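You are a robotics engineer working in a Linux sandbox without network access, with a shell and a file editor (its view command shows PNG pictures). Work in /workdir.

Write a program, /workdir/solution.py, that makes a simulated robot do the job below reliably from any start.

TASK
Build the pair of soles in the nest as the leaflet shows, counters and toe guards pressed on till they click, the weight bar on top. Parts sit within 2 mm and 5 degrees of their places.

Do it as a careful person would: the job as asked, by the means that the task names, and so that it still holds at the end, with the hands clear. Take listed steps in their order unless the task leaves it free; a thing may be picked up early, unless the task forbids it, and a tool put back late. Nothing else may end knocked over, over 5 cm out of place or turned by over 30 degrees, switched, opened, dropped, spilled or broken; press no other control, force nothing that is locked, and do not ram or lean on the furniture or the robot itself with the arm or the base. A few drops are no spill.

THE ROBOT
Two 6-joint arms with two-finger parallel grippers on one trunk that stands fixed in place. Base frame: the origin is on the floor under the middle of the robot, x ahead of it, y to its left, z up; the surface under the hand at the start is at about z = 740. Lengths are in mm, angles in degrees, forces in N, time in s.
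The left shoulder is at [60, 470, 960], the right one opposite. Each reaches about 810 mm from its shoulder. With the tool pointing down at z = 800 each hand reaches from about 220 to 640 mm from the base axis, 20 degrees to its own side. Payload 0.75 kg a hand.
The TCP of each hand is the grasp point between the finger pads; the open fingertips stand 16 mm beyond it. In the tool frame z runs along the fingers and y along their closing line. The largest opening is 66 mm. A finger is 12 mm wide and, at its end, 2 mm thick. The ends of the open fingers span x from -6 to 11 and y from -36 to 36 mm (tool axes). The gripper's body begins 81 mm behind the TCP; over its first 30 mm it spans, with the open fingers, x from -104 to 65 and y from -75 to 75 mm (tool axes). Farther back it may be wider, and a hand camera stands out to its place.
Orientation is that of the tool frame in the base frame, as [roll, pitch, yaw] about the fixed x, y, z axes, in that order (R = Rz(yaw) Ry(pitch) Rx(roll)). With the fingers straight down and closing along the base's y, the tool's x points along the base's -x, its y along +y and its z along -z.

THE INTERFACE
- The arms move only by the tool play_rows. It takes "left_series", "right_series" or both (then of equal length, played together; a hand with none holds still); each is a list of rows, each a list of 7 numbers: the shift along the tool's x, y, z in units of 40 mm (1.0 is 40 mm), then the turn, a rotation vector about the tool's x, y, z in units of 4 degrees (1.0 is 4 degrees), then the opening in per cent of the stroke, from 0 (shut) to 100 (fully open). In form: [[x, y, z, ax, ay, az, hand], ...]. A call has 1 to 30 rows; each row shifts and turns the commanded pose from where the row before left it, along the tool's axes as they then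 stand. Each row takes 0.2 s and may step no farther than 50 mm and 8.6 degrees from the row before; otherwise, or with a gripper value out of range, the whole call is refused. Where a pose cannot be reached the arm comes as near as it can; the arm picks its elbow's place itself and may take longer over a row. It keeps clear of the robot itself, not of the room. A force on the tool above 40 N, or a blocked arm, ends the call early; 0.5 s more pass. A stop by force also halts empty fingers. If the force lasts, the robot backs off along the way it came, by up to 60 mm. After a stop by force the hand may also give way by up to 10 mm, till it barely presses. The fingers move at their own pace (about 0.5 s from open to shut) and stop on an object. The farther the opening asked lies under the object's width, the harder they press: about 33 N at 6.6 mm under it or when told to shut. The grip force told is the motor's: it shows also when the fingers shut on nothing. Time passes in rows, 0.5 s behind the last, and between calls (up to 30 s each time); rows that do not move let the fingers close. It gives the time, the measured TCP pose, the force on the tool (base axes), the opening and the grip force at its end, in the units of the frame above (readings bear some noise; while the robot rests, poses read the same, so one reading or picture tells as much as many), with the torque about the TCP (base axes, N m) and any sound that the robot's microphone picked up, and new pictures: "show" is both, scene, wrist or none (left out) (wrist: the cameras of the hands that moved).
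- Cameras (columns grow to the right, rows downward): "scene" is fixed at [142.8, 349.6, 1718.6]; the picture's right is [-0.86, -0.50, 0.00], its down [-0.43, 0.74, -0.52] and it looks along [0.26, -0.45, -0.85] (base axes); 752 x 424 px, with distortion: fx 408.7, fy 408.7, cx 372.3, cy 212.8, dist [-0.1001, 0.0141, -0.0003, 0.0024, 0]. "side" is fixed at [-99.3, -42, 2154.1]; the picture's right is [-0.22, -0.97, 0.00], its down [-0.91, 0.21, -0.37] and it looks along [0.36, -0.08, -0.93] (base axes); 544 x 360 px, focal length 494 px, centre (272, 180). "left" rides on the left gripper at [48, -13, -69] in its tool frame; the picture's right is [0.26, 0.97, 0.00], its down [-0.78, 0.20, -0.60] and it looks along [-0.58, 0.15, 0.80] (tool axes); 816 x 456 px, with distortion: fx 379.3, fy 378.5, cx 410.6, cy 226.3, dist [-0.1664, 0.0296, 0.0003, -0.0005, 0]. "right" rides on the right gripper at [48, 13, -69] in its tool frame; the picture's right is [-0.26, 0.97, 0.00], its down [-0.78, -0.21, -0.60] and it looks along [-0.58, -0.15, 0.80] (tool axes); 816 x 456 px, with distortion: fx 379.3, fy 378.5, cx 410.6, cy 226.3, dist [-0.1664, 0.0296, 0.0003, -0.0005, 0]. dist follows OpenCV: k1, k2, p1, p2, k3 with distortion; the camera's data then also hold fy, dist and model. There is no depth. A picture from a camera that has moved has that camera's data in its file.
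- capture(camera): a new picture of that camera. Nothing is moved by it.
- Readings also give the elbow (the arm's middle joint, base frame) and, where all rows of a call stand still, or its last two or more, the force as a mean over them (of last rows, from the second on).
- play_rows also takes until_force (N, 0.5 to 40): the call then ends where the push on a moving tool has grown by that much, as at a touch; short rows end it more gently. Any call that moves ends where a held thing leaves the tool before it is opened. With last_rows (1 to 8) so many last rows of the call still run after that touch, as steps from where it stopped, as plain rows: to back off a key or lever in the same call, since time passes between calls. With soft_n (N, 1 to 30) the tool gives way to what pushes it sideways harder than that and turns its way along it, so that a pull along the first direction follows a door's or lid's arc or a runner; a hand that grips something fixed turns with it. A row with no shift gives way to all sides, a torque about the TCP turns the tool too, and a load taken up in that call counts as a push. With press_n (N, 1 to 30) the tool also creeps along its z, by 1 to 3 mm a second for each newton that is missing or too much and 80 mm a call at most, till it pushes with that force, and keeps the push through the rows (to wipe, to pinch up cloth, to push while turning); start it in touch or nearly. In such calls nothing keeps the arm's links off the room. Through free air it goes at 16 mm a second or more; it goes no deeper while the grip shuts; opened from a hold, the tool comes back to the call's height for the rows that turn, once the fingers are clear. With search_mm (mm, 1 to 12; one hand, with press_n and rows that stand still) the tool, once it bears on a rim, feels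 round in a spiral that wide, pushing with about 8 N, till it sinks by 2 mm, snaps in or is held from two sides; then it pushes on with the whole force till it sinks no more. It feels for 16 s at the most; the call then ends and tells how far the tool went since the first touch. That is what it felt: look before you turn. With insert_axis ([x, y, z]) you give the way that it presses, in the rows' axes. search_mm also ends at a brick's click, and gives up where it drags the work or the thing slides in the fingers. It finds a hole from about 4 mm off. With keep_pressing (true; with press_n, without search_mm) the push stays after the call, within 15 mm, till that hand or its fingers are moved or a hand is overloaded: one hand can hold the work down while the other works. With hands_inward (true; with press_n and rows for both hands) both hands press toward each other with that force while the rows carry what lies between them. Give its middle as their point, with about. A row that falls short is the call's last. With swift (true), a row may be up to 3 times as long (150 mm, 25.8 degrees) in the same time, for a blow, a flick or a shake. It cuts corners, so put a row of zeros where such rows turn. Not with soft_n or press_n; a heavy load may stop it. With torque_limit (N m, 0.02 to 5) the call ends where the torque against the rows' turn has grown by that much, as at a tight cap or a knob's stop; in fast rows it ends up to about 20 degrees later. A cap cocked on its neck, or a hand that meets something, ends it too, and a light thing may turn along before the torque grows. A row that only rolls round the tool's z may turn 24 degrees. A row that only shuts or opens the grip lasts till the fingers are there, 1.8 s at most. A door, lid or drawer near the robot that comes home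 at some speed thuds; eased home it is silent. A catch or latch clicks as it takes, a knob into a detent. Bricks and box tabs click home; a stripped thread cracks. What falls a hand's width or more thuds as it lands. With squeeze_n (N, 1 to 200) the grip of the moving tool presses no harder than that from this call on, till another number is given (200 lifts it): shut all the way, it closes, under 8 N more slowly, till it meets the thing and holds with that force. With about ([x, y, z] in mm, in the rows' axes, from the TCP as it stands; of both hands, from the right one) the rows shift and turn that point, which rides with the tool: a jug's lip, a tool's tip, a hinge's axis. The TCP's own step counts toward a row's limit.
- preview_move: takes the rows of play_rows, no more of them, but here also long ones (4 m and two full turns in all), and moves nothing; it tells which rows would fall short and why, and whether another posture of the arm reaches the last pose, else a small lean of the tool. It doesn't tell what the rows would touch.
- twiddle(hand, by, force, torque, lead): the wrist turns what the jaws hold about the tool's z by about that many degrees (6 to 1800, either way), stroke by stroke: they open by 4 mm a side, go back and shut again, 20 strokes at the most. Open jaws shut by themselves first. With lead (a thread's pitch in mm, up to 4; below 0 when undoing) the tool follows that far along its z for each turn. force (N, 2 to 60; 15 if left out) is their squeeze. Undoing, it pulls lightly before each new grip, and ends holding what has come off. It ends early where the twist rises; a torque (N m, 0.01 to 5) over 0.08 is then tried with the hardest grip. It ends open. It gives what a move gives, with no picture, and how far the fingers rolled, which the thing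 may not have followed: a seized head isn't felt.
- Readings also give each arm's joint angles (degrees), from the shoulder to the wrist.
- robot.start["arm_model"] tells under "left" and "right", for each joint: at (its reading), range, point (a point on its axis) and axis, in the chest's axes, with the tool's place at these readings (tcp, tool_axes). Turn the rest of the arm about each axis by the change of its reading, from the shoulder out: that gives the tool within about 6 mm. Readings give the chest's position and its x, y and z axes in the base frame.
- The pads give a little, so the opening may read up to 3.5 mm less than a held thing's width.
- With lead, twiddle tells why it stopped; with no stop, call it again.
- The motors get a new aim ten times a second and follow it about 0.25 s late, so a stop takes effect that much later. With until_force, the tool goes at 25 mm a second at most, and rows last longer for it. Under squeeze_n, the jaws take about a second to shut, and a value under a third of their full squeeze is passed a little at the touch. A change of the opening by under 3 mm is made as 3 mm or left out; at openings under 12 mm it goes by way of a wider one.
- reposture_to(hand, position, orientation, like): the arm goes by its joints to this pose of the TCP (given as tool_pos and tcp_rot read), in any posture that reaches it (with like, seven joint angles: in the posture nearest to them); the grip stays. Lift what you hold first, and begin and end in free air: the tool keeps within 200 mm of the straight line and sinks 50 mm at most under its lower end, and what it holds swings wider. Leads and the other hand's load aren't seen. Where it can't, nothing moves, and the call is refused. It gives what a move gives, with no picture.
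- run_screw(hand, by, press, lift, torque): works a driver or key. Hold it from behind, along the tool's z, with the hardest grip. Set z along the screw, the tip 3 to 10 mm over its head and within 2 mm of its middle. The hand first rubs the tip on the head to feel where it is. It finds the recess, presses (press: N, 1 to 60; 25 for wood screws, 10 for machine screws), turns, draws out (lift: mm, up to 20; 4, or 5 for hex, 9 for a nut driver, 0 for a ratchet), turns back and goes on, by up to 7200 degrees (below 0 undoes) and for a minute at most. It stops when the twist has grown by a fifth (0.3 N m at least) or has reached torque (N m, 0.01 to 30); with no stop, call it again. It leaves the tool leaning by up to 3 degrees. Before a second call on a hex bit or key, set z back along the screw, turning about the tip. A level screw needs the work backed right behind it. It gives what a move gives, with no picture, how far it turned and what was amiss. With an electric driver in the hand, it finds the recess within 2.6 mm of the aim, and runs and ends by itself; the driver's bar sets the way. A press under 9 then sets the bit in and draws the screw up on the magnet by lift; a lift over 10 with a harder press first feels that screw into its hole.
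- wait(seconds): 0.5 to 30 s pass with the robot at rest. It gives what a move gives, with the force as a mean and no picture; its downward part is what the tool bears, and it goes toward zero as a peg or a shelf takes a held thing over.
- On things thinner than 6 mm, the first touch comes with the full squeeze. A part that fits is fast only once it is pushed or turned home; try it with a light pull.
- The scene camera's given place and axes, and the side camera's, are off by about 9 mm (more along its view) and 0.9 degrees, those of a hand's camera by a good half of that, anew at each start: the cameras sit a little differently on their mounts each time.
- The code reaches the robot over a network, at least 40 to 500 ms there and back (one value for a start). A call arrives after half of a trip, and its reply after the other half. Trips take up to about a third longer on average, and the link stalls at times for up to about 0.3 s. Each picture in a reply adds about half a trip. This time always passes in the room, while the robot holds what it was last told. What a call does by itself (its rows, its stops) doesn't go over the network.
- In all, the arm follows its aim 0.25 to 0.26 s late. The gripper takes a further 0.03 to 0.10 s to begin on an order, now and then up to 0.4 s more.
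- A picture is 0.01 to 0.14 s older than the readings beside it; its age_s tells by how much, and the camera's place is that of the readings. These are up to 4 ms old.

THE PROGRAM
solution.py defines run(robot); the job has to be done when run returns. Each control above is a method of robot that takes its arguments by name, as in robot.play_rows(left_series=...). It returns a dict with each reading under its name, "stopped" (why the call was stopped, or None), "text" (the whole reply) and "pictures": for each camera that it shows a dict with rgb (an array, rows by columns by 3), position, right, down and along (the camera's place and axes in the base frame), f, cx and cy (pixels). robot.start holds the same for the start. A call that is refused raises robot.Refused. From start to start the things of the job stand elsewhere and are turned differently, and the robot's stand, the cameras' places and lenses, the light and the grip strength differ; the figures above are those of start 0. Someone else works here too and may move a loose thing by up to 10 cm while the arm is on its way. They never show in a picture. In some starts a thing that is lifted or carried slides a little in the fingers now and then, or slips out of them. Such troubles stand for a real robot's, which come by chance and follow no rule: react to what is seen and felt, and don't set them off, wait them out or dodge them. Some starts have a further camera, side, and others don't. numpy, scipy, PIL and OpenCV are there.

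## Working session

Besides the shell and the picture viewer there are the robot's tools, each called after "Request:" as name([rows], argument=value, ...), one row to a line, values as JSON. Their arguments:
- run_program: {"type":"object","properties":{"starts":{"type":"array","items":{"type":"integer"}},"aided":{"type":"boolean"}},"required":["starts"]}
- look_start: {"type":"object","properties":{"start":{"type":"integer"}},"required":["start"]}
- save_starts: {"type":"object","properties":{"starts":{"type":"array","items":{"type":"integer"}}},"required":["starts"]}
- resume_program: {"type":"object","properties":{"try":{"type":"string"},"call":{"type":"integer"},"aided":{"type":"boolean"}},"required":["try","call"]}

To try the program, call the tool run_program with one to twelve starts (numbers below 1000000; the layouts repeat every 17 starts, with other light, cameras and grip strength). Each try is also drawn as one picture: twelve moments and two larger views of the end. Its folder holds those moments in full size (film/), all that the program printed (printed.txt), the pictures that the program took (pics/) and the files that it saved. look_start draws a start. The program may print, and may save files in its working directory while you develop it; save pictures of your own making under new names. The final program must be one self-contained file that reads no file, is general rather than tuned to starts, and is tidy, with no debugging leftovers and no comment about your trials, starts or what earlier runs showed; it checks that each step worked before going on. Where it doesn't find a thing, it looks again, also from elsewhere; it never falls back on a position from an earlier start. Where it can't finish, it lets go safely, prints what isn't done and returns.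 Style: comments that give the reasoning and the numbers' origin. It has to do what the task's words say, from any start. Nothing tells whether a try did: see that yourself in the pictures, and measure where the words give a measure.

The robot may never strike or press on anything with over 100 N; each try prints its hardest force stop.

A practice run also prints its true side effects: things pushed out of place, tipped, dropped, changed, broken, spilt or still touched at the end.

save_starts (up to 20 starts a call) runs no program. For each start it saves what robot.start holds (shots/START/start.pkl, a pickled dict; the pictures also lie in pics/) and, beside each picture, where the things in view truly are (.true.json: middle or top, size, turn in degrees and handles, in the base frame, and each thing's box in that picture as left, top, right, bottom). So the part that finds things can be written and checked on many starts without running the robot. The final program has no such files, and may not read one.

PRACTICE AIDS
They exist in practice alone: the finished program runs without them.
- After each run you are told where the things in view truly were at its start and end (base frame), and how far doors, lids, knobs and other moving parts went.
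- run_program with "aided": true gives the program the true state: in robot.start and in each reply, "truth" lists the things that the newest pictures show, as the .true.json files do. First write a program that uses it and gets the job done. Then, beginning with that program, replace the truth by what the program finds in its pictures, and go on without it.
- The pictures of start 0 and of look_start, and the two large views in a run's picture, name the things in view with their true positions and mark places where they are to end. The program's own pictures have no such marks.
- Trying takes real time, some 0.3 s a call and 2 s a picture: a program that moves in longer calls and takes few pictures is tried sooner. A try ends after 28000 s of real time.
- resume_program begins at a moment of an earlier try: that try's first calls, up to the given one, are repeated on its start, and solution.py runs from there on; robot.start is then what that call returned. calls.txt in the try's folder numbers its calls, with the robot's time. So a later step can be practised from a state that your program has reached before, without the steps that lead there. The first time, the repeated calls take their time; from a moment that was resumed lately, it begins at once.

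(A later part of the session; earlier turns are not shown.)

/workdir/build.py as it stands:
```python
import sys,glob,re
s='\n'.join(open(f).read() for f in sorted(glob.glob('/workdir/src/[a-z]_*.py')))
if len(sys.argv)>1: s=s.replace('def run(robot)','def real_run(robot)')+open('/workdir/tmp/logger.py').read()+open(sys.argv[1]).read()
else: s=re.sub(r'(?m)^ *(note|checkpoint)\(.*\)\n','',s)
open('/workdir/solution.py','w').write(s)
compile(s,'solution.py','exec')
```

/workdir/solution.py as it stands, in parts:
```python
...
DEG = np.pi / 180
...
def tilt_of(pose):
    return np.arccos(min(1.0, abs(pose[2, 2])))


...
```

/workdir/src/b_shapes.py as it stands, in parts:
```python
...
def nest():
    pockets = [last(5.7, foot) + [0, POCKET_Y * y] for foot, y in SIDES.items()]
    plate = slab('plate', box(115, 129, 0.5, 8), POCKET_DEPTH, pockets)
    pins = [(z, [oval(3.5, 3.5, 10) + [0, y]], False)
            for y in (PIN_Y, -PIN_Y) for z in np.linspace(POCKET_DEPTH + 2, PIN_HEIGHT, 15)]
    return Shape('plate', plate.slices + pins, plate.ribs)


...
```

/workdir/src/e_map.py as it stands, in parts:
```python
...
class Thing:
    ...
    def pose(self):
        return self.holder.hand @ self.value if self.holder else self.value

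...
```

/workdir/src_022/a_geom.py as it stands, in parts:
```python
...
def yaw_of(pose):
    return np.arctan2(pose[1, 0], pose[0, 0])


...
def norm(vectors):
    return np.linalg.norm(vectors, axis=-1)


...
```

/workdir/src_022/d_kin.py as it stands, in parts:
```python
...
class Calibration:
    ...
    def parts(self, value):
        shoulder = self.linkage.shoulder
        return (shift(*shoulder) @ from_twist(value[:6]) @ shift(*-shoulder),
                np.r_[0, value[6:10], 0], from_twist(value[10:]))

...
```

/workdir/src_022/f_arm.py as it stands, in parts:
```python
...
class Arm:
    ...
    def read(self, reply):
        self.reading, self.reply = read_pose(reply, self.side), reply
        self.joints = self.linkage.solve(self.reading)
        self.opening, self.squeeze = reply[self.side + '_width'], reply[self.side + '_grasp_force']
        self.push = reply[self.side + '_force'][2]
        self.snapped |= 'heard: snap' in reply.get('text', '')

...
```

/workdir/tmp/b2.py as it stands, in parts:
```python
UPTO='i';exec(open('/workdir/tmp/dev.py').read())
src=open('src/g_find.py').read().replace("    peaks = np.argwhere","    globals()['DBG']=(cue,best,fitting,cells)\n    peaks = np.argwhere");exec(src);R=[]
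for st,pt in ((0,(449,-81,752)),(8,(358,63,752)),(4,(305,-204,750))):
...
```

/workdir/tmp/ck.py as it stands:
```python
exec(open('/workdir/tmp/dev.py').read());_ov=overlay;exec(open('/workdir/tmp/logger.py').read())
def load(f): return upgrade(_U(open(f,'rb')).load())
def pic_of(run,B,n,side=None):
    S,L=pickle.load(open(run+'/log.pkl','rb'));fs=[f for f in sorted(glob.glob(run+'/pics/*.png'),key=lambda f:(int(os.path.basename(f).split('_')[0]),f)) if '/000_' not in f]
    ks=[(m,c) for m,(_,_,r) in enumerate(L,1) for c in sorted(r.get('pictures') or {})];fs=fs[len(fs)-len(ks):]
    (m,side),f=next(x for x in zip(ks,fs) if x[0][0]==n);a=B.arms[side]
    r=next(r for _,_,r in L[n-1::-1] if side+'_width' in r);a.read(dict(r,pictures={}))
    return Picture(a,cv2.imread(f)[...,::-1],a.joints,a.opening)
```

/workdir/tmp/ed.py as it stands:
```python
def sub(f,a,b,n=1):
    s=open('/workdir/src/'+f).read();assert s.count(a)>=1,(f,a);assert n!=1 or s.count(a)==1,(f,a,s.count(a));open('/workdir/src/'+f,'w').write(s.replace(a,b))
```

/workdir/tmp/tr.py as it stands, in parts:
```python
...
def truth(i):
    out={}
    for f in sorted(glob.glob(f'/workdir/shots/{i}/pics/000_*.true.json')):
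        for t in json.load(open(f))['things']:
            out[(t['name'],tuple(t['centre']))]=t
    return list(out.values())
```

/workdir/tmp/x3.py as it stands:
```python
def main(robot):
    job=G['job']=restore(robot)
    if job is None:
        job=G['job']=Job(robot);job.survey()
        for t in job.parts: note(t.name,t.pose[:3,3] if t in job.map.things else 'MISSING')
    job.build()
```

```bash
cd /workdir && ls runs | tail -20 && for d in runs/024_* runs/023_*; do echo $d; grep -v "servo\|dip\| view" $d/out.txt | tail -42 | cut -c1-170; done | head -150; cat tmp/sv.py; cat tmp/t.py; cat tmp/tr.py
```

```text
017_start2
018_start1
018_start2
019_start10
019_start13
019_start5
019_start6
019_start8
019_start9
020_start1
020_start2
021_start2
022_start5
023_start11
023_start12
023_start14
023_start15
023_start16
023_start4
024_start12
runs/024_start12
  43   138 SETBACK stopped in row 2 (left hand): the force on the tool passed its limit at 40 N (the readings are from after the stop); the commanded pose is now the meas
   ## stopped stopped in row 4 (left hand): the force on the tool passed its limit at 40 N (the readings are from after the stop); the commanded pose is now the measured 
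Traceback (most recent call last):
  File "solution.py", line 2102, in main
    arm.send([s,s]);note('  lag',lag,'dt',robot.t-t,(arm.joints-q0)/DEG,'dz',arm.hand[2,3]-h0[2,3],arm.reply[arm.side+'_force'])
    ~~~~~~~~^^^^^^^
  File "solution.py", line 922, in send
    raise Setback(self.reply['stopped'] or 'the arm fell short')
<run_path>.Setback: stopped in row 2 (left hand): the force on the tool passed its limit at 40 N (the readings are from after the stop); the commanded pose is now the mea

During handling of the above exception, another exception occurred:

Traceback (most recent call last):
  File "solution.py", line 2073, in run
    try: main(R)
         ~~~~^^^
  File "solution.py", line 2107, in main
    note('SETBACK',e);job.free_hand()
                      ~~~~~~~~~~~~~^^
  File "solution.py", line 1868, in free_hand
    self.set_down(thing, Planner(self, thing).spot_for_held())
    ~~~~~~~~~~~~~^^^^^^^^^^^^^^^^^^^^^^^^^^^^^^^^^^^^^^^^^^^^^
  File "solution.py", line 1856, in set_down
    self.go(arm, raised(goal, 10))
    ~~~~~~~^^^^^^^^^^^^^^^^^^^^^^^
  File "solution.py", line 1324, in go
    arm.land(*self.route(arm, raised(goal, 20))[:-1], goal, **options)
    ~~~~~~~~^^^^^^^^^^^^^^^^^^^^^^^^^^^^^^^^^^^^^^^^^^^^^^^^^^^^^^^^^^
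  File "solution.py", line 948, in land
    self.play(self.line([*hands[:-1], raised(hands[-1], drop)])
    ~~~~~~~~~^^^^^^^^^^^^^^^^^^^^^^^^^^^^^^^^^^^^^^^^^^^^^^^^^^
  File "solution.py", line 936, in play
    self.drive(aims, **options)
    ~~~~~~~~~~^^^^^^^^^^^^^^^^^
  File "solution.py", line 929, in drive
    self.send([*targets, targets[-1], aims[-1] + self.bias], **options)
    ~~~~~~~~~^^^^^^^^^^^^^^^^^^^^^^^^^^^^^^^^^^^^^^^^^^^^^^^^^^^^^^^^^^
  File "solution.py", line 922, in send
    raise Setback(self.reply['stopped'] or 'the arm fell short')
<run_path>.Setback: stopped in row 4 (left hand): the force on the tool passed its limit at 40 N (the readings are from after the stop); the commanded pose is now the mea
runs/023_start11
  34   121 left outsole [297.49 164.07 740.09]
  34   121 right outsole [ 279.88 -261.6   740.04]
  34   121 left midsole [278.59 270.42 740.  ]
  34   121 right midsole [ 272.85 -379.02  739.95]
  34   121 shank [ 442.3  -201.15  739.75]
  34   121 shank [637.87 282.97 739.29]
  34   121 heel cushion [ 578.57 -463.02  739.91]
  34   121 heel cushion [661.12 230.18 739.91]
  34   121 side pad [ 554.8  -351.48  739.96]
  34   121 side pad [551.25 421.32 739.94]
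  34   121 ball pad [442.56 215.3  740.21]
  34   121 ball pad [ 662.11 -329.12  740.08]
  34   121 left toe guard [536.95  36.4  740.1 ]
  34   121 right toe guard [528.08 -90.16 740.2 ]
  34   121 left heel counter [514.8  198.26 740.1 ]
  34   121 right heel counter [ 441.19 -371.12  740.21]
  34   121 left insole [288.48 365.69 750.71]
  34   121 right insole [ 313.23 -469.54  750.25]
  34   121 weight bar [471.96 -54.24 739.53]
  34   121 lean 0 right wrist r 583.26 load r 585.15
  43   172  grip 21.7 22.0 32.7 [-0.23 -0.46 -2.42] 0.8
  44   173   lag 2 dt 1.0 [ 0.01 -0.02  0.    0.01  0.16  0.  ] dz 0.19 [9.0, 8.6, -6.7]
  45   174   lag 2 dt 1.0 [ 0.01 -0.02  0.    0.01  0.16  0.  ] dz 0.19 [8.1, 8.6, -6.8]
  46   175   lag 3 dt 1.0 [-0.03 -0.02 -0.24  0.01  0.4  -0.04] dz 1.4 [17.7, 16.7, -10.8]
  47   176   lag 3 dt 1.0 [-0.02 -0.05 -0.19  0.01  0.38 -0.03] dz 1.5 [15.8, 16.6, -10.0]
  48   177   lag 4 dt 1.0 [-0.03 -0.51 -0.37  0.06  0.53 -0.06] dz 7.12 [18.6, 19.1, -10.2]
  49   178   lag 4 dt 1.0 [-0.03 -0.7  -0.49  0.05  0.69  0.04] dz 9.62 [8.2, 8.7, -11.9]
  50   179   lag 4 dt 0.9 [-0.01 -0.98 -0.1   0.06  0.73  0.05] dz 10.52 [1.7, 2.3, -11.4]
  53   183   opened [ 0.82  0.48 -0.14]
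  54   184 lean 28 right wrist r 517.18 load r 586.51
  60   195  grip 21.7 22.0 33.3 [-0.2   0.32 -1.11] 0.3
  61   196   lag 2 dt 0.9 [-0.01  0.03 -0.05  0.01  0.06 -0.1 ] dz -0.1 [5.8, 4.8, -4.3]
  62   197   lag 2 dt 1.0 [-0.01 -0.    0.    0.02  0.05 -0.12] dz -0.0 [6.2, 5.6, -5.0]
  63   198   lag 3 dt 1.0 [-0.08 -0.17  0.34  0.25 -0.14 -0.31] dz 0.2 [5.4, 5.0, -8.5]
  64   199   lag 3 dt 1.0 [-0.07 -0.23  0.42  0.26 -0.16 -0.33] dz 0.4 [6.5, 6.8, -9.1]
  65   200   lag 4 dt 1.0 [-0.03 -1.06  0.46  0.02  0.   -0.18] dz 8.23 [7.3, 6.1, -12.6]
  66   201   lag 4 dt 1.0 [-0.08 -1.79  0.31  0.12  0.73 -0.34] dz 16.16 [7.6, 7.1, -11.9]
  67   202   lag 4 dt 1.0 [-0.08 -2.63  0.37 -0.13  1.45 -0.04] dz 23.69 [7.3, 5.9, -11.7]
  69   206   opened [-0.01  0.33 -1.1 ]
  70   207 none 42
cpu 112.63335213500001 sim 207.2
runs/023_start12
  34   122 left outsole [333.64 268.57 740.1 ]
  34   122 right outsole [ 341.18 -167.79  739.97]
  34   122 left midsole [356.67 370.03 740.09]
  34   122 right midsole [ 352.58 -281.44  739.9 ]
  34   122 shank [611.54 311.6  739.63]
  34   122 shank [ 348.02 -108.85  739.78]
  34   122 heel cushion [ 590.36 -108.11  739.96]
  34   122 heel cushion [679.03 434.88 739.89]
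  34   122 side pad [ 474.55 -149.04  739.98]
  34   122 side pad [504.85 380.41 740.11]
  34   122 ball pad [ 497.44 -330.99  740.16]
  34   122 ball pad [566.8  475.71 740.  ]
  34   122 left toe guard [578.67 140.18 740.06]
  34   122 right toe guard [578.02  42.55 740.19]
  34   122 left heel counter [516.61 249.68 740.17]
  34   122 right heel counter [ 556.81 -211.01  740.13]
  34   122 left insole [313.69 495.05 750.36]
  34   122 right insole [ 365.17 -376.47  750.34]
  34   122 weight bar [517.62  47.37 739.58]
  34   122 none 0
  34   122 lean 28 left wrist r 562.78 load r 622.93
  38   163  grip 21.6 22.0 31.9 [-1.32  0.72 -0.74] -0.1
  39   164   lag 2 dt 1.0 [-0.   -0.02 -0.01  0.19 -0.08  0.3 ] dz 0.05 [11.8, -8.5, -5.4]
  40   165   lag 2 dt 1.0 [-0.02 -0.1   0.18  0.18 -0.28  0.33] dz -0.03 [12.8, -7.3, -4.7]
  41   166   lag 3 dt 1.1 [-0.   -0.12  0.2   0.12 -0.13  0.13] dz 0.04 [9.0, -6.1, -8.7]
  42   167   lag 3 dt 1.0 [ 0.01 -0.07  0.07  0.15  0.01  0.34] dz 0.23 [11.8, -7.6, -9.6]
  43   168   lag 4 dt 1.0 [ 0.02 -0.16  0.12  0.17 -0.02  0.07] dz 0.84 [6.7, -4.5, -11.2]
  44   169   lag 4 dt 1.1 [ 0.02 -0.15 -0.04  0.62  0.09 -0.1 ] dz 1.02 [4.5, -2.5, -11.0]
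  45   170   lag 4 dt 1.0 [ 0.01 -0.3   0.15  0.52 -0.07 -0.03] dz 1.72 [10.6, -6.1, -10.4]
  48   174   opened [ 0.17  0.17 -0.64]
  49   175 none 42
cpu 113.21109583900001 sim 174.8
runs/023_start14
  33   119 left outsole [281.07  21.23 740.14]
  33   119 right outsole [ 305.99 -406.66  739.99]
  33   119 left midsole [287.45 121.38 739.93]
  33   119 right midsole [ 304.48 -522.07  740.02]
  33   119 shank [432.64 183.93 739.77]
  33   119 shank [ 428.96 -200.48  769.14]
  33   119 heel cushion [ 506.23 -307.24  739.97]
  33   119 heel cushion [557.62 232.81 739.95]
  33   119 side pad [ 451.39 -524.11  740.11]
  33   119 side pad [258.48 322.06 739.97]
  33   119 ball pad [524.57 -51.37 740.15]
  33   119 ball pad [ 588.69 -560.91  740.01]
  33   119 left toe guard [ 514.08 -218.45  740.12]
  33   119 right toe guard [ 508.94 -452.6   740.17]
  33   119 left heel counter [478.72  67.19 740.17]
  33   119 right heel counter [ 683.04 -551.2   739.85]
  33   119 left insole [290.4  212.15 751.37]
  33   119 right insole [ 288.54 -624.59  750.08]
  33   119 weight bar [ 460.48 -165.8   739.7 ]
  33   119 none 0
  33   119 lean 28 right wrist r 565.84 load r 502.92
  41   171  grip 21.6 22.0 32.9 [-0.44  0.74 -1.82] 1.5
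  42   172   lag 2 dt 1.1 [-0.03 -0.02  0.01  0.14  0.14 -0.04] dz 0.19 [3.1, 2.6, -4.0]
  43   173   lag 2 dt 1.1 [-0.02 -0.05  0.06  0.11  0.09 -0.11] dz 0.19 [3.2, 3.2, -4.9]
  44   174   lag 3 dt 1.1 [-0.   -0.07  0.07  0.12  0.11 -0.1 ] dz 0.39 [9.8, 9.6, -7.4]
  45   175   lag 3 dt 1.1 [-0.01 -0.04 -0.02  0.19  0.22 -0.13] dz 0.49 [8.5, 8.7, -8.2]
  46   176   lag 4 dt 1.1 [ 0.01 -0.47  0.05  0.23  0.06 -0.04] dz 3.76 [18.1, 16.4, -12.0]
  47   177   lag 4 dt 1.1 [ 0.02 -0.79  0.03  0.25  0.14 -0.04] dz 6.74 [16.7, 14.3, -11.5]
  48   178   lag 4 dt 1.1 [-0.01 -1.32  0.24  0.27  0.31 -0.07] dz 10.74 [15.5, 14.5, -11.4]
  50   181   opened [-0.    1.09 -1.35]
  51   182 none 42
# offline survey from recorded pictures: python tmp/sv.py layouts...
exec(open('/workdir/tmp/ck.py').read())
RUNS={4:'023',5:'019',6:'019',7:'010',8:'019',9:'019',10:'019',11:'023',12:'023',13:'019',14:'023',15:'023',16:'023'}
def shots_of(st):
    if isinstance(st,int) and st not in RUNS:
        S=pickle.load(open(f'/workdir/shots/{st}/start.pkl','rb'));D=pickle.load(open(f'/workdir/runs/009_start{st}/survey.pkl','rb'))
        return S,[[(s,*d) for d in D[s]] for s in D],[]
    run=f'/workdir/runs/{RUNS[st]}_start{st}' if isinstance(st,int) else glob.glob('/workdir/runs/'+st)[0]
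    S,L=pickle.load(open(run+'/log.pkl','rb'));n=int(os.path.basename(sorted(glob.glob(run+'/ck/*'))[0])[:4])
    fs=[f for f in sorted(glob.glob(run+'/pics/*.png'),key=lambda f:(int(os.path.basename(f).split('_')[0]),f)) if '/000_' not in f]
    ks=[(m,c,r) for m,(_,_,r) in enumerate(L,1) for c in sorted(r.get('pictures') or {})];fs=fs[len(fs)-len(ks):];K={s:Linkage(S,s) for s in SIDES}
    A=[(c,cv2.imread(f)[...,::-1],K[c].solve(read_pose(r,c)),r[c+'_width']) for (m,c,r),f in zip(ks,fs) if m<=n]
    gs=[list(g) for _,g in itertools.groupby(A,lambda a:a[0])];k=len(gs[0]);first=[gs[0],gs[1][:k]]
    return S,first,A[2*k:]
def survey(st):
    S,first,rest=shots_of(st);G['R']=NS(n=0,t=0);B=G['job']=Job(NS(start=S));B.park=lambda a:None;q={g[0][0]:g for g in first};B.P=[]
    def go(arm,shot,**k): arm.snapshot=lambda:shot[1:];arm.joints,arm.opening=shot[2:];B.working=arm
    B.go=go;B.survey_views=lambda arm,turn=0:[(arm,s) for s in q[arm.side]];B.views=lambda p,d,c,arms:[(arms[0],s) for s in rest if s[0]==arms[0].side]
    nb=B.note_bare_table;B.note_bare_table=lambda p:(B.P.append(p),nb(p));B.survey();P=B.P
    for k in ('park','go','survey_views','views','note_bare_table','P'): delattr(B,k)
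    for a in B.arms.values(): del a.snapshot;a.robot=None;a.reply={};a.aim=a.joints
    return B,P
def mosaic(B,P,x0=150,x1=800,y0=-750,y1=750,z=TABLE,step=1.):
    g=np.mgrid[x1:x0:-step,y1:y0:-step].transpose(1,2,0);out=np.zeros(g.shape[:2]+(3,),'f4');best=np.full(g.shape[:2],1e9)
    for p in P:
        cam=B.map.camera(p);w=lift(g.reshape(-1,2),z);pts=apply(inverse(cam),w).reshape(*g.shape[:2],3);px=project(pts).astype('f4')
        d=np.where(in_view(px)&(at_pixels(p.fingers,px)==0)&(pts[...,2]>20),norm(g-cam[:2,3]),1e9);m=d<best;best[m]=d[m]
        out[m]=cv2.remap(p.image*170/p.table_grey(),px[...,0],px[...,1],cv2.INTER_LINEAR)[m]
    out=np.clip(out,0,255).astype('u1').copy()
    for t in B.map.things:
        o=apply(t.pose,t.shape.outline);cv2.polylines(out,[np.rint(np.c_[y1-o[:,1],x1-o[:,0]]/step).astype('i4')],True,(255,0,255),1)
    return out
def report(st,B,P):
    TR=truth(st%17);out=[];E=[]
    for t in B.parts:
        if t not in B.map.things: out.append('MISSING '+t.name);continue
        h,n=B.map.support(P,t);c=[x for x in TR if x['name']==t.name];ctr=apply(t.pose,(t.shape.cloud.min(0)+t.shape.cloud.max(0))/2)
        d=min([ctr-x['centre'] for x in c],key=norm) if c else None
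        if d is not None and norm(d)<20: E.append(d)
        if h<.75*n or (d is not None and norm(d)>20): out.append('%s %s %d/%d'%(t.name,t.pose[:3,3].round(),h,n))
    return '%d err %s %s %s'%(st,np.mean(E,0),np.std(E,0),out)
if __name__=='__main__':
    for st in map(int,sys.argv[1:]):
        t0=time.time();B,P=survey(st);print(report(st,B,P),'%.0fs'%(time.time()-t0),flush=True)
        with open(f'/workdir/tmp/ck_S{st}.pkl','wb') as f: _P(f).dump(B)
        cv2.imwrite(f'/workdir/tmp/o/M{st}.png',mosaic(B,P)[...,::-1])
exec(open('/workdir/tmp/ck.py').read())
H_=lambda kind: HOVER if kind == "insole" else 0.0 if kind in GUIDED else HOLD[kind][1] + HOVER
for f in sys.argv[1:]:
  B=load(f) if 'ck' in f else pickle.load(open(f,'rb'));t0=time.time();B.__class__=Job;B.built={};[setattr(x,"grasp",None) for x in B.parts];print('\n',f,B.nest.pose[:2,3])
  for t in B.map.things: t.shape=SHAPES[t.name]
  for (kind,foot),t in zip(ORDER,B.parts):
    if t not in B.map.things: print('missing',t.name,end='; ');continue
    for o in B.lying_on(B.nest)+B.lying_on(t):
        c,a,g,spot=Planner(B,o).by_way_of_table(o.pose);print('aside',o.name,'%.0f'%c,a and spot[:2,3],end='; ')
        if a: o.value=spot
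    P=Planner(B,t);goals=[B.seat(kind,foot)@T for T in turns_of(kind)]
    c,a,g,k=P.best(t.pose,[raised(x,H_(kind)) for x in goals]);txt='%s:%.0f'%(kind[:6],c)
    if a: txt+='%s%+.0f'%(a.side[0],np.degrees(np.arcsin(g.hand[2,0])))
    if c>9:
        c2,a,g,spot=P.by_way_of_table(t.pose,[raised(x,H_(kind)) for x in goals]);txt+='/via %.0f'%c2
        if a is None: txt+=str(t.pose[:3,3].round())
    print(txt,end='; ');old=t.pose;t.value=goals[k or 0];B.built[kind,foot]=t
    B.bare|=grown((heights([NS(shape=t.shape,pose=old)])>TABLE).astype('u1'),15)>0
  print('%.0fs'%(time.time()-t0))
import json,glob
def truth(i):
    out={}
    for f in sorted(glob.glob(f'/workdir/shots/{i}/pics/000_*.true.json')):
        for t in json.load(open(f))['things']:
            out[(t['name'],tuple(t['centre']))]=t
    return list(out.values())
```

```bash
cd /workdir && ls tmp/ck_S*; python - <<'E'
import sys
sys.path.insert(0,'tmp')
from tr import truth
import numpy as np
for i in range(17):
    t=truth(i)
    print(i, {k:(v['middle'] if 'middle' in v else v) for k,v in t.items() if 'bar' in k or 'nest' in k or 'rest' in k} if isinstance(t,dict) else t[:1])
E
```

```text
tmp/ck_S0.pkl
tmp/ck_S1.pkl
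tmp/ck_S10.pkl
tmp/ck_S11.pkl
tmp/ck_S12.pkl
tmp/ck_S13.pkl
tmp/ck_S14.pkl
tmp/ck_S15.pkl
tmp/ck_S16.pkl
tmp/ck_S2.pkl
tmp/ck_S3.pkl
tmp/ck_S4.pkl
tmp/ck_S5.pkl
tmp/ck_S6.pkl
tmp/ck_S7.pkl
tmp/ck_S8.pkl
tmp/ck_S9.pkl
0 [{'name': 'left outsole', 'centre': [332.0, 20.0, 745.0], 'size': [78.0, 201.0, 10.0], 'yaw': -86.0, 'tilt': 0, 'foot_top_z': [740.0, 750.0], 'box': [207, 192, 241, 258]}]
1 [{'name': 'left outsole', 'centre': [294.0, 102.0, 745.0], 'size': [78.0, 201.0, 10.0], 'yaw': -85.0, 'tilt': 0, 'foot_top_z': [740.0, 750.0], 'box': [285, 204, 337, 239]}]
2 [{'name': 'left outsole', 'centre': [368.0, 104.0, 745.0], 'size': [78.0, 201.0, 10.0], 'yaw': -78.0, 'tilt': 0, 'foot_top_z': [740.0, 750.0], 'box': [319, 138, 364, 208]}]
3 [{'name': 'left outsole', 'centre': [285.0, 105.0, 745.0], 'size': [78.0, 201.0, 10.0], 'yaw': -79.0, 'tilt': 0, 'foot_top_z': [740.0, 750.0], 'box': [214, 219, 252, 261]}]
4 [{'name': 'left outsole', 'centre': [313.0, 212.0, 745.0], 'size': [78.0, 201.0, 10.0], 'yaw': -87.0, 'tilt': 0, 'foot_top_z': [740.0, 750.0], 'box': [195, 126, 257, 149]}]
5 [{'name': 'left outsole', 'centre': [326.0, 109.0, 745.0], 'size': [78.0, 201.0, 10.0], 'yaw': -94.0, 'tilt': 0, 'foot_top_z': [740.0, 750.0], 'box': [211, 214, 254, 277]}]
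6 [{'name': 'left outsole', 'centre': [287.0, 205.0, 745.0], 'size': [78.0, 201.0, 10.0], 'yaw': -85.0, 'tilt': 0, 'foot_top_z': [740.0, 750.0], 'box': [200, 176, 231, 238]}]
7 [{'name': 'left outsole', 'centre': [370.0, 170.0, 745.0], 'size': [78.0, 201.0, 10.0], 'yaw': -92.0, 'tilt': 0, 'foot_top_z': [740.0, 750.0], 'box': [309, 124, 348, 180]}]
8 [{'name': 'left outsole', 'centre': [322.0, 162.0, 745.0], 'size': [78.0, 201.0, 10.0], 'yaw': -85.0, 'tilt': 0, 'foot_top_z': [740.0, 750.0], 'box': [172, 199, 216, 267]}]
9 [{'name': 'left outsole', 'centre': [281.0, 50.0, 745.0], 'size': [78.0, 201.0, 10.0], 'yaw': -85.0, 'tilt': 0, 'foot_top_z': [740.0, 750.0], 'box': [194, 201, 228, 256]}]
10 [{'name': 'left outsole', 'centre': [326.0, 53.0, 745.0], 'size': [78.0, 201.0, 10.0], 'yaw': -85.0, 'tilt': 0, 'foot_top_z': [740.0, 750.0], 'box': [317, 136, 359, 201]}]
11 [{'name': 'left outsole', 'centre': [295.0, 163.0, 745.0], 'size': [78.0, 201.0, 10.0], 'yaw': -84.0, 'tilt': 0, 'foot_top_z': [740.0, 750.0], 'box': [205, 160, 232, 222]}]
12 [{'name': 'left outsole', 'centre': [335.0, 266.0, 745.0], 'size': [78.0, 201.0, 10.0], 'yaw': -87.0, 'tilt': 0, 'foot_top_z': [740.0, 750.0], 'box': [298, 125, 341, 183]}]
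13 [{'name': 'left outsole', 'centre': [312.0, 206.0, 745.0], 'size': [78.0, 201.0, 10.0], 'yaw': -91.0, 'tilt': 0, 'foot_top_z': [740.0, 750.0], 'box': [164, 124, 209, 183]}]
14 [{'name': 'left outsole', 'centre': [284.0, 22.0, 745.0], 'size': [78.0, 201.0, 10.0], 'yaw': -91.0, 'tilt': 0, 'foot_top_z': [740.0, 750.0], 'box': [263, 136, 303, 167]}]
15 [{'name': 'left outsole', 'centre': [360.0, 116.0, 745.0], 'size': [78.0, 201.0, 10.0], 'yaw': -94.0, 'tilt': 0, 'foot_top_z': [740.0, 750.0], 'box': [213, 208, 258, 262]}]
16 [{'name': 'left outsole', 'centre': [374.0, 259.0, 745.0], 'size': [78.0, 201.0, 10.0], 'yaw': -85.0, 'tilt': 0, 'foot_top_z': [740.0, 750.0], 'box': [184, 113, 235, 162]}]
```

```bash
cd /workdir && cat tmp/ed.py tmp/ck.py && python - <<'E'
import sys; sys.path.insert(0,'tmp')
from ed import sub
sub('g_find', """            self.worth = (len(views) - 0.5) * np.clip((share - 0.67) / 0.23, 0, 1)
""", """            self.worth = (len(views) - 0.5) * np.clip((share - 0.67) / 0.23, 0, 1)
            self.worth *= tilt_of(self.pose) < 30 * DEG  # it leans on nothing steeper
""")
E
python build.py tmp/x3.py; cp solution.py tmp/sol_sv.py; grep -n "solution" tmp/ck.py tmp/dev.py
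```

```text
def sub(f,a,b,n=1):
    s=open('/workdir/src/'+f).read();assert s.count(a)>=1,(f,a);assert n!=1 or s.count(a)==1,(f,a,s.count(a));open('/workdir/src/'+f,'w').write(s.replace(a,b))
exec(open('/workdir/tmp/dev.py').read());_ov=overlay;exec(open('/workdir/tmp/logger.py').read())
def load(f): return upgrade(_U(open(f,'rb')).load())
def pic_of(run,B,n,side=None):
    S,L=pickle.load(open(run+'/log.pkl','rb'));fs=[f for f in sorted(glob.glob(run+'/pics/*.png'),key=lambda f:(int(os.path.basename(f).split('_')[0]),f)) if '/000_' not in f]
    ks=[(m,c) for m,(_,_,r) in enumerate(L,1) for c in sorted(r.get('pictures') or {})];fs=fs[len(fs)-len(ks):]
    (m,side),f=next(x for x in zip(ks,fs) if x[0][0]==n);a=B.arms[side]
    r=next(r for _,_,r in L[n-1::-1] if side+'_width' in r);a.read(dict(r,pictures={}))
    return Picture(a,cv2.imread(f)[...,::-1],a.joints,a.opening)Traceback (most recent call last):
  File "<stdin>", line 3, in <module>
  File "/workdir/tmp/ed.py", line 2, in sub
    s=open('/workdir/src/'+f).read();assert s.count(a)>=1,(f,a);assert n!=1 or s.count(a)==1,(f,a,s.count(a));open('/workdir/src/'+f,'w').write(s.replace(a,b))
      ~~~~^^^^^^^^^^^^^^^^^^^
FileNotFoundError: [Errno 2] No such file or directory: '/workdir/src/g_find'
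```

```bash
cd /workdir && cat tmp/dev.py && python - <<'E'
import sys; sys.path.insert(0,'tmp')
from ed import sub
sub('g_find.py', """            self.worth = (len(views) - 0.5) * np.clip((share - 0.67) / 0.23, 0, 1)
""", """            self.worth = (len(views) - 0.5) * np.clip((share - 0.67) / 0.23, 0, 1)
            self.worth *= tilt_of(self.pose) < 30 * DEG  # it leans on nothing steeper
""")
E
(OMP_NUM_THREADS=1 OPENBLAS_NUM_THREADS=1 nohup python tmp/sv.py 0 2 4 6 8 10 12 14 16 > tmp/svA.txt 2>&1 &) ; (OMP_NUM_THREADS=1 OPENBLAS_NUM_THREADS=1 nohup python tmp/sv.py 1 3 5 7 9 11 13 15 > tmp/svB.txt 2>&1 &); sleep 5; cat tmp/svA.txt
```

```text
import sys,pickle,time,json,glob,types
for _f in sorted(glob.glob('/workdir/src/[a-'+globals().get('UPTO','z')+']_*.py')): exec(compile(open(_f).read(),_f,'exec'))
sys.path.insert(0,'/workdir/tmp');from tr import truth
from scipy.spatial.transform import Rotation as Rot
np.set_printoptions(precision=2,suppress=True,linewidth=200)
_,FX,_=pickle.load(open('/workdir/tmp/fing2.pkl','rb'))
def mont(ims,cols,fn='/workdir/tmp/a.png',sc=1):
    ims=[cv2.resize(np.clip(i,0,255).astype('u1'),None,fx=sc,fy=sc,interpolation=cv2.INTER_AREA if sc<1 else cv2.INTER_CUBIC) for i in ims]
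    while len(ims)%cols: ims.append(ims[0]*0)
    cv2.imwrite(fn,np.vstack([np.hstack(ims[i:i+cols]) for i in range(0,len(ims),cols)])[...,::-1])
def overlay(W,pic,sc=1,text='',crop=None):
    im=cv2.resize((np.sqrt(np.clip(pic.image,0,255)/255)*255).astype('u1'),None,fx=sc,fy=sc,interpolation=cv2.INTER_CUBIC);cam=W.camera(pic);scene=[(t,cam@W.seen(pic,t)) for t in W.things];lab=pic.draw(cam,scene)
    big=cv2.resize(lab//2,None,fx=sc,fy=sc,interpolation=cv2.INTER_NEAREST)
    for k,t in enumerate(W.things):
        e=pic.edges(cam,scene,lab,k,3);seen=W.seen(pic,t)
        for u,m in zip(project(apply(seen,e.points)),e.misses(seen)): cv2.circle(im,tuple(np.rint((u+.5)*sc-.5).astype(int)),1,(0,255,0) if abs(m)<1 else (255,0,0),-1)
        if len(e.points)<.5*e.expected or not e.expected:
            cs,_=cv2.findContours((big==k+1).astype('u1'),cv2.RETR_LIST,cv2.CHAIN_APPROX_NONE);cv2.drawContours(im,cs,-1,(255,0,255),1)
    if crop: im=im[crop[0]*sc:crop[1]*sc,crop[2]*sc:crop[3]*sc].copy()
    cv2.putText(im,text,(5,20),0,.6,(255,255,0),2)
    return im
NS=types.SimpleNamespace
```

```bash
cd /workdir && cat > tmp/w16.py <<'E'
exec(open('/workdir/tmp/ck.py').read())
for i in range(17):
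    B=load(f'/workdir/tmp/ck_S{i}.pkl');bar=B.parts[-1]
    sh={s:a.linkage.shoulder[:2] for s,a in B.arms.items()}
    print(i,'bar',bar.pose[:2,3].round(),'yaw %.0f'%(yaw_of(bar.pose)/DEG),'nest',B.nest.pose[:2,3].round(),'yaw %.0f'%(yaw_of(B.nest.pose)/DEG),{s:(round(norm(bar.pose[:2,3]-p)),round(norm(B.nest.pose[:2,3]-p))) for s,p in sh.items()},'leaflet',B.leaflet.pose[:2,3].round())
E
python tmp/w16.py; for d in runs/023_start{15,16,4}; do echo $d; grep -v "servo\|dip\| view" $d/out.txt | tail -n +19 | cut -c1-170; done
```

```text
0 bar [ 521. -205.] yaw 0 nest [ 371. -205.] yaw -0 {'left': (817, 743), 'right': (531, 409)} leaflet [ 622. -238.]
1 bar [467. -84.] yaw -179 nest [ 321. -105.] yaw 1 {'left': (687, 631), 'right': (561, 449)} leaflet [ 576. -111.]
2 bar [ 511. -158.] yaw 178 nest [ 367. -104.] yaw -0 {'left': (773, 651), 'right': (549, 478)} leaflet [ 640. -104.]
3 bar [ 469. -106.] yaw -0 nest [ 319. -106.] yaw -0 {'left': (706, 631), 'right': (547, 447)} leaflet [ 592. -106.]
4 bar [467.  -3.] yaw 0 nest [318.  -3.] yaw 0 {'left': (624, 539), 'right': (620, 533)} leaflet [588.  -2.]
5 bar [ 473. -106.] yaw -0 nest [ 323. -106.] yaw -0 {'left': (709, 633), 'right': (550, 449)} leaflet [ 587. -133.]
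6 bar [477.  -1.] yaw 1 nest [327.  -2.] yaw 1 {'left': (629, 543), 'right': (627, 538)} leaflet [600.   0.]
7 bar [523. -57.] yaw 0 nest [373. -57.] yaw -0 {'left': (701, 613), 'right': (620, 519)} leaflet [646. -57.]
8 bar [472. -38.] yaw 7 nest [317. -56.] yaw -0 {'left': (655, 585), 'right': (597, 487)} leaflet [590. -57.]
9 bar [ 466. -177.] yaw 178 nest [ 319. -156.] yaw -0 {'left': (764, 678), 'right': (501, 407)} leaflet [ 592. -156.]
10 bar [ 464. -139.] yaw 1 nest [ 316. -153.] yaw 0 {'left': (731, 674), 'right': (522, 407)} leaflet [ 583. -153.]
11 bar [472. -54.] yaw 0 nest [322. -54.] yaw 0 {'left': (667, 586), 'right': (585, 491)} leaflet [586. -63.]
12 bar [518.  47.] yaw -0 nest [368.  47.] yaw -0 {'left': (623, 523), 'right': (691, 603)} leaflet [638.  47.]
13 bar [469.  -5.] yaw 0 nest [319.  -5.] yaw -0 {'left': (627, 541), 'right': (619, 532)} leaflet [589.  -5.]
14 bar [ 460. -166.] yaw -0 nest [ 316. -206.] yaw -0 {'left': (751, 723), 'right': (503, 368)} leaflet [ 583. -207.]
15 bar [ 469. -103.] yaw -0 nest [ 319. -102.] yaw -0 {'left': (703, 628), 'right': (550, 450)} leaflet [589. -91.]
16 bar [517.  46.] yaw 0 nest [368.  45.] yaw 0 {'left': (624, 525), 'right': (689, 600)} leaflet [632.  28.]
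runs/023_start15
  34   118 weight bar [ 469.07 -102.71  739.63]
  34   118 lean 0 right wrist r 544.17 load r 549.83
  42   167  grip 21.8 22.0 33.1 [ 0.17  0.49 -0.5 ] -0.5
  43   168   lag 2 dt 1.0 [-0.04 -0.04  0.06  0.07  0.06 -0.07] dz 0.12 [11.6, 9.5, -3.2]
  44   169   lag 2 dt 1.0 [-0.04 -0.04  0.06  0.07  0.06 -0.07] dz 0.12 [9.6, 9.8, -4.5]
  45   170   lag 3 dt 0.9 [ 0.01 -0.06  0.08 -0.09  0.05  0.15] dz 0.2 [12.0, 10.5, -8.7]
  46   171   lag 3 dt 1.0 [ 0.03 -0.04  0.02 -0.09  0.09  0.17] dz 0.3 [10.7, 10.5, -9.2]
  47   172   lag 4 dt 0.9 [ 0.01 -0.85  0.21 -0.01  0.01  0.12] dz 7.14 [16.0, 13.8, -11.6]
  48   173   lag 4 dt 1.0 [ 0.02 -1.39  0.26 -0.09  0.56  0.15] dz 12.04 [8.6, 7.3, -10.9]
  49   174   lag 4 dt 1.0 [ 0.   -2.05  0.11 -0.05  1.09  0.09] dz 19.02 [13.1, 11.3, -11.0]
  51   177   opened [-0.22  1.13  0.02]
  52   178 lean 28 right wrist r 482.49 load r 548.64
  57   188  grip 21.8 22.0 32.7 [-0.49 -0.76  0.31] -0.4
  58   189   lag 2 dt 1.0 [-0.   -0.03  0.01 -0.17 -0.03  0.05] dz 0.08 [-2.6, -2.1, -6.1]
  59   190   lag 2 dt 0.9 [-0.02 -0.07  0.05 -0.17 -0.08 -0.07] dz 0.28 [-2.9, -1.4, -6.2]
  60   191   lag 3 dt 1.0 [-0.03 -0.11  0.04 -0.05 -0.14 -0.15] dz 0.78 [6.6, 3.6, -10.0]
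  61   192   lag 3 dt 1.0 [-0.02 -0.1  -0.06 -0.11 -0.08 -0.05] dz 1.08 [6.4, 4.2, -10.8]
  62   193   lag 4 dt 0.9 [-0.03 -1.05  0.02 -0.13 -0.01 -0.05] dz 9.55 [8.6, 4.4, -11.1]
  63   194   lag 4 dt 1.1 [ 0.02 -2.02  0.04 -0.18  0.61  0.23] dz 18.37 [8.1, 5.7, -12.0]
  64   195   lag 4 dt 1.0 [-0.04 -3.15 -0.    0.2   1.57 -0.41] dz 29.47 [10.6, 7.3, -12.3]
  66   199   opened [ 1.13 -0.25  0.5 ]
  67   200 none 42
cpu 110.1951509 sim 199.8
runs/023_start16
  34   130 weight bar [517.48  45.92 739.77]
  34   130 none 0
  34   130 lean 28 left wrist r 558.01 load r 623.73
  44   184  grip 21.7 22.0 33.0 [-0.47  1.55 -1.39] 0.5
  45   186   lag 2 dt 1.2 [ 0.02  0.05 -0.12 -0.03  0.15  0.19] dz 0.12 [9.9, -7.5, -4.0]
  46   187   lag 2 dt 1.2 [ 0.01 -0.03  0.05 -0.01 -0.02  0.2 ] dz 0.1 [8.4, -6.2, -4.2]
  47   188   lag 3 dt 1.2 [ 0.05 -0.05  0.15 -0.35 -0.08  0.83] dz 0.13 [16.7, -11.8, -7.4]
  48   189   lag 3 dt 1.2 [ 0.06 -0.07  0.18 -0.35 -0.09  0.85] dz 0.23 [14.2, -10.4, -8.9]
  49   190   lag 4 dt 1.2 [ 0.04 -0.12  0.18 -0.23  0.05  0.47] dz 0.53 [5.1, -3.3, -11.2]
  50   192   lag 4 dt 1.2 [ 0.08 -0.16  0.07 -0.18  0.2   0.42] dz 1.43 [2.2, -1.9, -10.7]
  51   193   lag 4 dt 1.2 [ 0.05 -0.2  -0.02 -0.08  0.21  0.29] dz 2.21 [9.8, -7.5, -11.7]
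  53   196   opened [0.55 1.16 0.06]
  54   197 none 42
cpu 112.094019284 sim 196.9
runs/023_start4
  34   124 weight bar [467.43  -2.85 739.57]
  34   124 none 0
  34   124 lean 28 right wrist r 547.67 load r 619.86
  40   170  grip 21.6 22.0 32.9 [-1.12 -0.36 -1.1 ] 0.8
  41   171   lag 2 dt 1.1 [ 0.05 -0.06  0.09 -0.19 -0.09  0.16] dz -0.02 [8.0, 4.9, -8.6]
  42   172   lag 2 dt 1.0 [ 0.03 -0.04  0.01 -0.18  0.01  0.07] dz 0.18 [7.1, 5.8, -9.0]
  43   173   lag 3 dt 1.1 [ 0.04 -0.1   0.07 -0.22  0.17 -0.16] dz 0.39 [10.3, 9.5, -10.3]
  44   174   lag 3 dt 1.0 [ 0.04 -0.21  0.22 -0.14  0.   -0.23] dz 0.89 [9.6, 8.9, -12.2]
  45   175   lag 4 dt 1.1 [ 0.07 -0.24  0.17 -0.33  0.07  0.23] dz 1.17 [16.8, 15.3, -16.2]
  46   176   lag 4 dt 1.1 [ 0.04 -0.29  0.21 -0.17  0.08 -0.01] dz 1.59 [16.9, 15.0, -15.5]
  47   178   lag 4 dt 1.0 [ 0.07 -0.35  0.25 -0.26  0.01  0.09] dz 2.08 [17.0, 13.9, -15.6]
  50   181   opened [ 0.6  -0.24 -1.37]
  51   183 none 42
cpu 113.679542735 sim 182.7
```

```bash
cd /workdir && cat tmp/lag.py; grep -n "weight bar" runs/022_start5/out.txt; awk '/weight bar None/{f=1} f' runs/022_start5/out.txt | cut -c1-170
```

```text
exec(open('/workdir/tmp/ck.py').read())
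run=glob.glob('/workdir/runs/'+sys.argv[1])[0];S,L=pickle.load(open(run+'/log.pkl','rb'))
cks=sorted(glob.glob(run+'/ck/*'));off=int(os.path.basename(cks[0])[:4]) if S['time_s']>0 else 0
a,b=int(sys.argv[2]),int(sys.argv[3]);ck=[c for c in cks if int(os.path.basename(c)[:4])<a][-1];B=load(ck);n0=int(os.path.basename(ck)[:4])
cmd={s:x.command for s,x in B.arms.items()}
for n in range(n0+1,b+1):
    name,kw,r=L[n-1-off]
    if name!='play_rows': continue
    s='left' if 'left_series' in kw else 'right';lk=B.arms[s].linkage
    for row in kw[s+'_series']: cmd[s]=cmd[s]@from_twist(np.array(row[:6])*spread(40,4))
    rd=read_pose(r,s)
    if n>=a: print(n,r['time_s'],len(kw[s+'_series']),rd[:3,3],'lag',(cmd[s]-rd)[:3,3],'q',(lk.solve(cmd[s])-lk.solve(rd))/DEG,r[s+'_force'],r[s+'_width'],'STOP' if r['stopped'] else '')
    if r['stopped'] or 'out of reach' in r['text']: cmd[s]=rd
193: 610  1611 weight bar None [ 473.36 -105.74  739.4 ] cost 0.32 right -10.0
201: 621  1637 weight bar None [ 480.86 -118.41  740.  ] cost 0.29 right -10.0
212: 635  1668 weight bar None [ 480.57 -141.16  740.  ] cost 0.25 right -10.0
234: 655  1716 RESULT weight bar None True
 610  1611 weight bar None [ 473.36 -105.74  739.4 ] cost 0.32 right -10.0
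 611  1615  view (86, 92) [ 0.66 -0.21 -0.01  0.    0.   -0.01] [ 474.02 -105.95  739.39]
 612  1618  view (76, 85) [-0.09  0.06 -0.    0.    0.    0.02] [ 473.93 -105.89  739.39]
 612  1618    servo [ 0.05 -0.33] 0.36 -1.85
 614  1622  grip 21.8 22.0 30.7 [ 0.53 -0.99 -2.23] 2.7
   ## stopped stopped in row 4 (right hand): the force on the tool passed its limit at 40 N (the readings are from after the stop); the commanded pose is now the measured
 616  1626 SETBACK stopped in row 4 (right hand): the force on the tool passed its limit at 40 N (the readings are from after the stop); the commanded pose is now the mea
 620  1635   opened [ 0.1  -1.65 -2.04]
 621  1637 weight bar None [ 480.86 -118.41  740.  ] cost 0.29 right -10.0
 622  1640  view (82, 89) [-0.12 -1.11 -0.05  0.    0.   -0.41] [ 480.73 -119.52  739.95]
 623  1643  view (86, 95) [ 0.24 -0.12 -0.04  0.01  0.    0.13] [ 480.97 -119.65  739.91]
 623  1643    servo [-0.26 -1.78] 1.9 3.36
 624  1646    servo [-0.81 -2.1 ] 2.28 2.28
 625  1648    servo [-0.75 -1.8 ] 1.95 1.65
 626  1650    servo [ 0.22 -0.5 ] 0.55 1.58
 628  1654  grip 21.8 22.0 30.9 [-0.18  0.54  0.96] -0.7
   ## stopped stopped in row 4 (right hand): the force on the tool passed its limit at 40 N (the readings are from after the stop); the commanded pose is now the measured
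 630  1658 SETBACK stopped in row 4 (right hand): the force on the tool passed its limit at 40 N (the readings are from after the stop); the commanded pose is now the mea
 634  1666   opened [-0.24  0.85  0.96]
 635  1668 weight bar None [ 480.57 -141.16  740.  ] cost 0.25 right -10.0
 636  1671  view (85, 91) [-0.04  0.56 -0.05  0.    0.    0.24] [ 480.52 -140.6   739.95]
 637  1674  view (81, 96) [ 0.09 -0.25 -0.06  0.01  0.    0.03] [ 480.61 -140.85  739.89]
 637  1674    servo [-0.72  0.12] 0.74 0.96
 639  1678    dip -0.04 -0.1
 640  1680  grip 21.8 22.0 31.0 [0.12 0.5  0.46] 1.0
 642  1686  held (40, 42) [-0.08 -0.   -0.33  1.18  0.82  0.27] 21.8 [ 0.27 -0.07  0.11 -0.05 -0.07 -0.11]
 642  1686    servo [0.94 7.14] 7.28 7.69
 643  1688    servo [-0.42  2.38] 2.45 -1.21
 644  1690    servo [0.92 0.49] 1.45 -1.04
 645  1692    servo [-0.33  1.32] 1.4 -0.82
 646  1694    servo [-0.29 -0.31] 0.52 -1.49
 647  1694  held (42, 44) [-0.02  0.   -0.14 -0.11  0.33 -0.02] 21.8 [ 0.24 -0.05  0.31 -0.07 -0.06 -0.08]
 647  1694    servo [-0.26 -0.26] 0.46 -1.58
 648  1697    dip 1.69 -2.4
 649  1698    dip 1.08 -2.0
 650  1700    dip 0.07 -2.2
 651  1703  held (43, 44) [-0.04 -0.   -0.12  0.58  0.24 -0.03] 21.8 [ 0.28  0.1  -0.01 -0.06 -0.17 -0.01]
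 651  1703   down [1.17 0.76] -0.6
 651  1703   let go [1.17 0.76] [ 0.39 -1.03 -0.1   0.35  0.49  0.07]
 652  1705   opened [0.23 0.89 1.24]
 655  1716   after (230, 239) [0.54 0.02] [ 0.28 -0.02 -0.73  0.33 -0.19 -0.12] [ 323.9  -105.51  768.99]
 655  1716 RESULT weight bar None True
cpu 18.042949395 sim 1715.7
```

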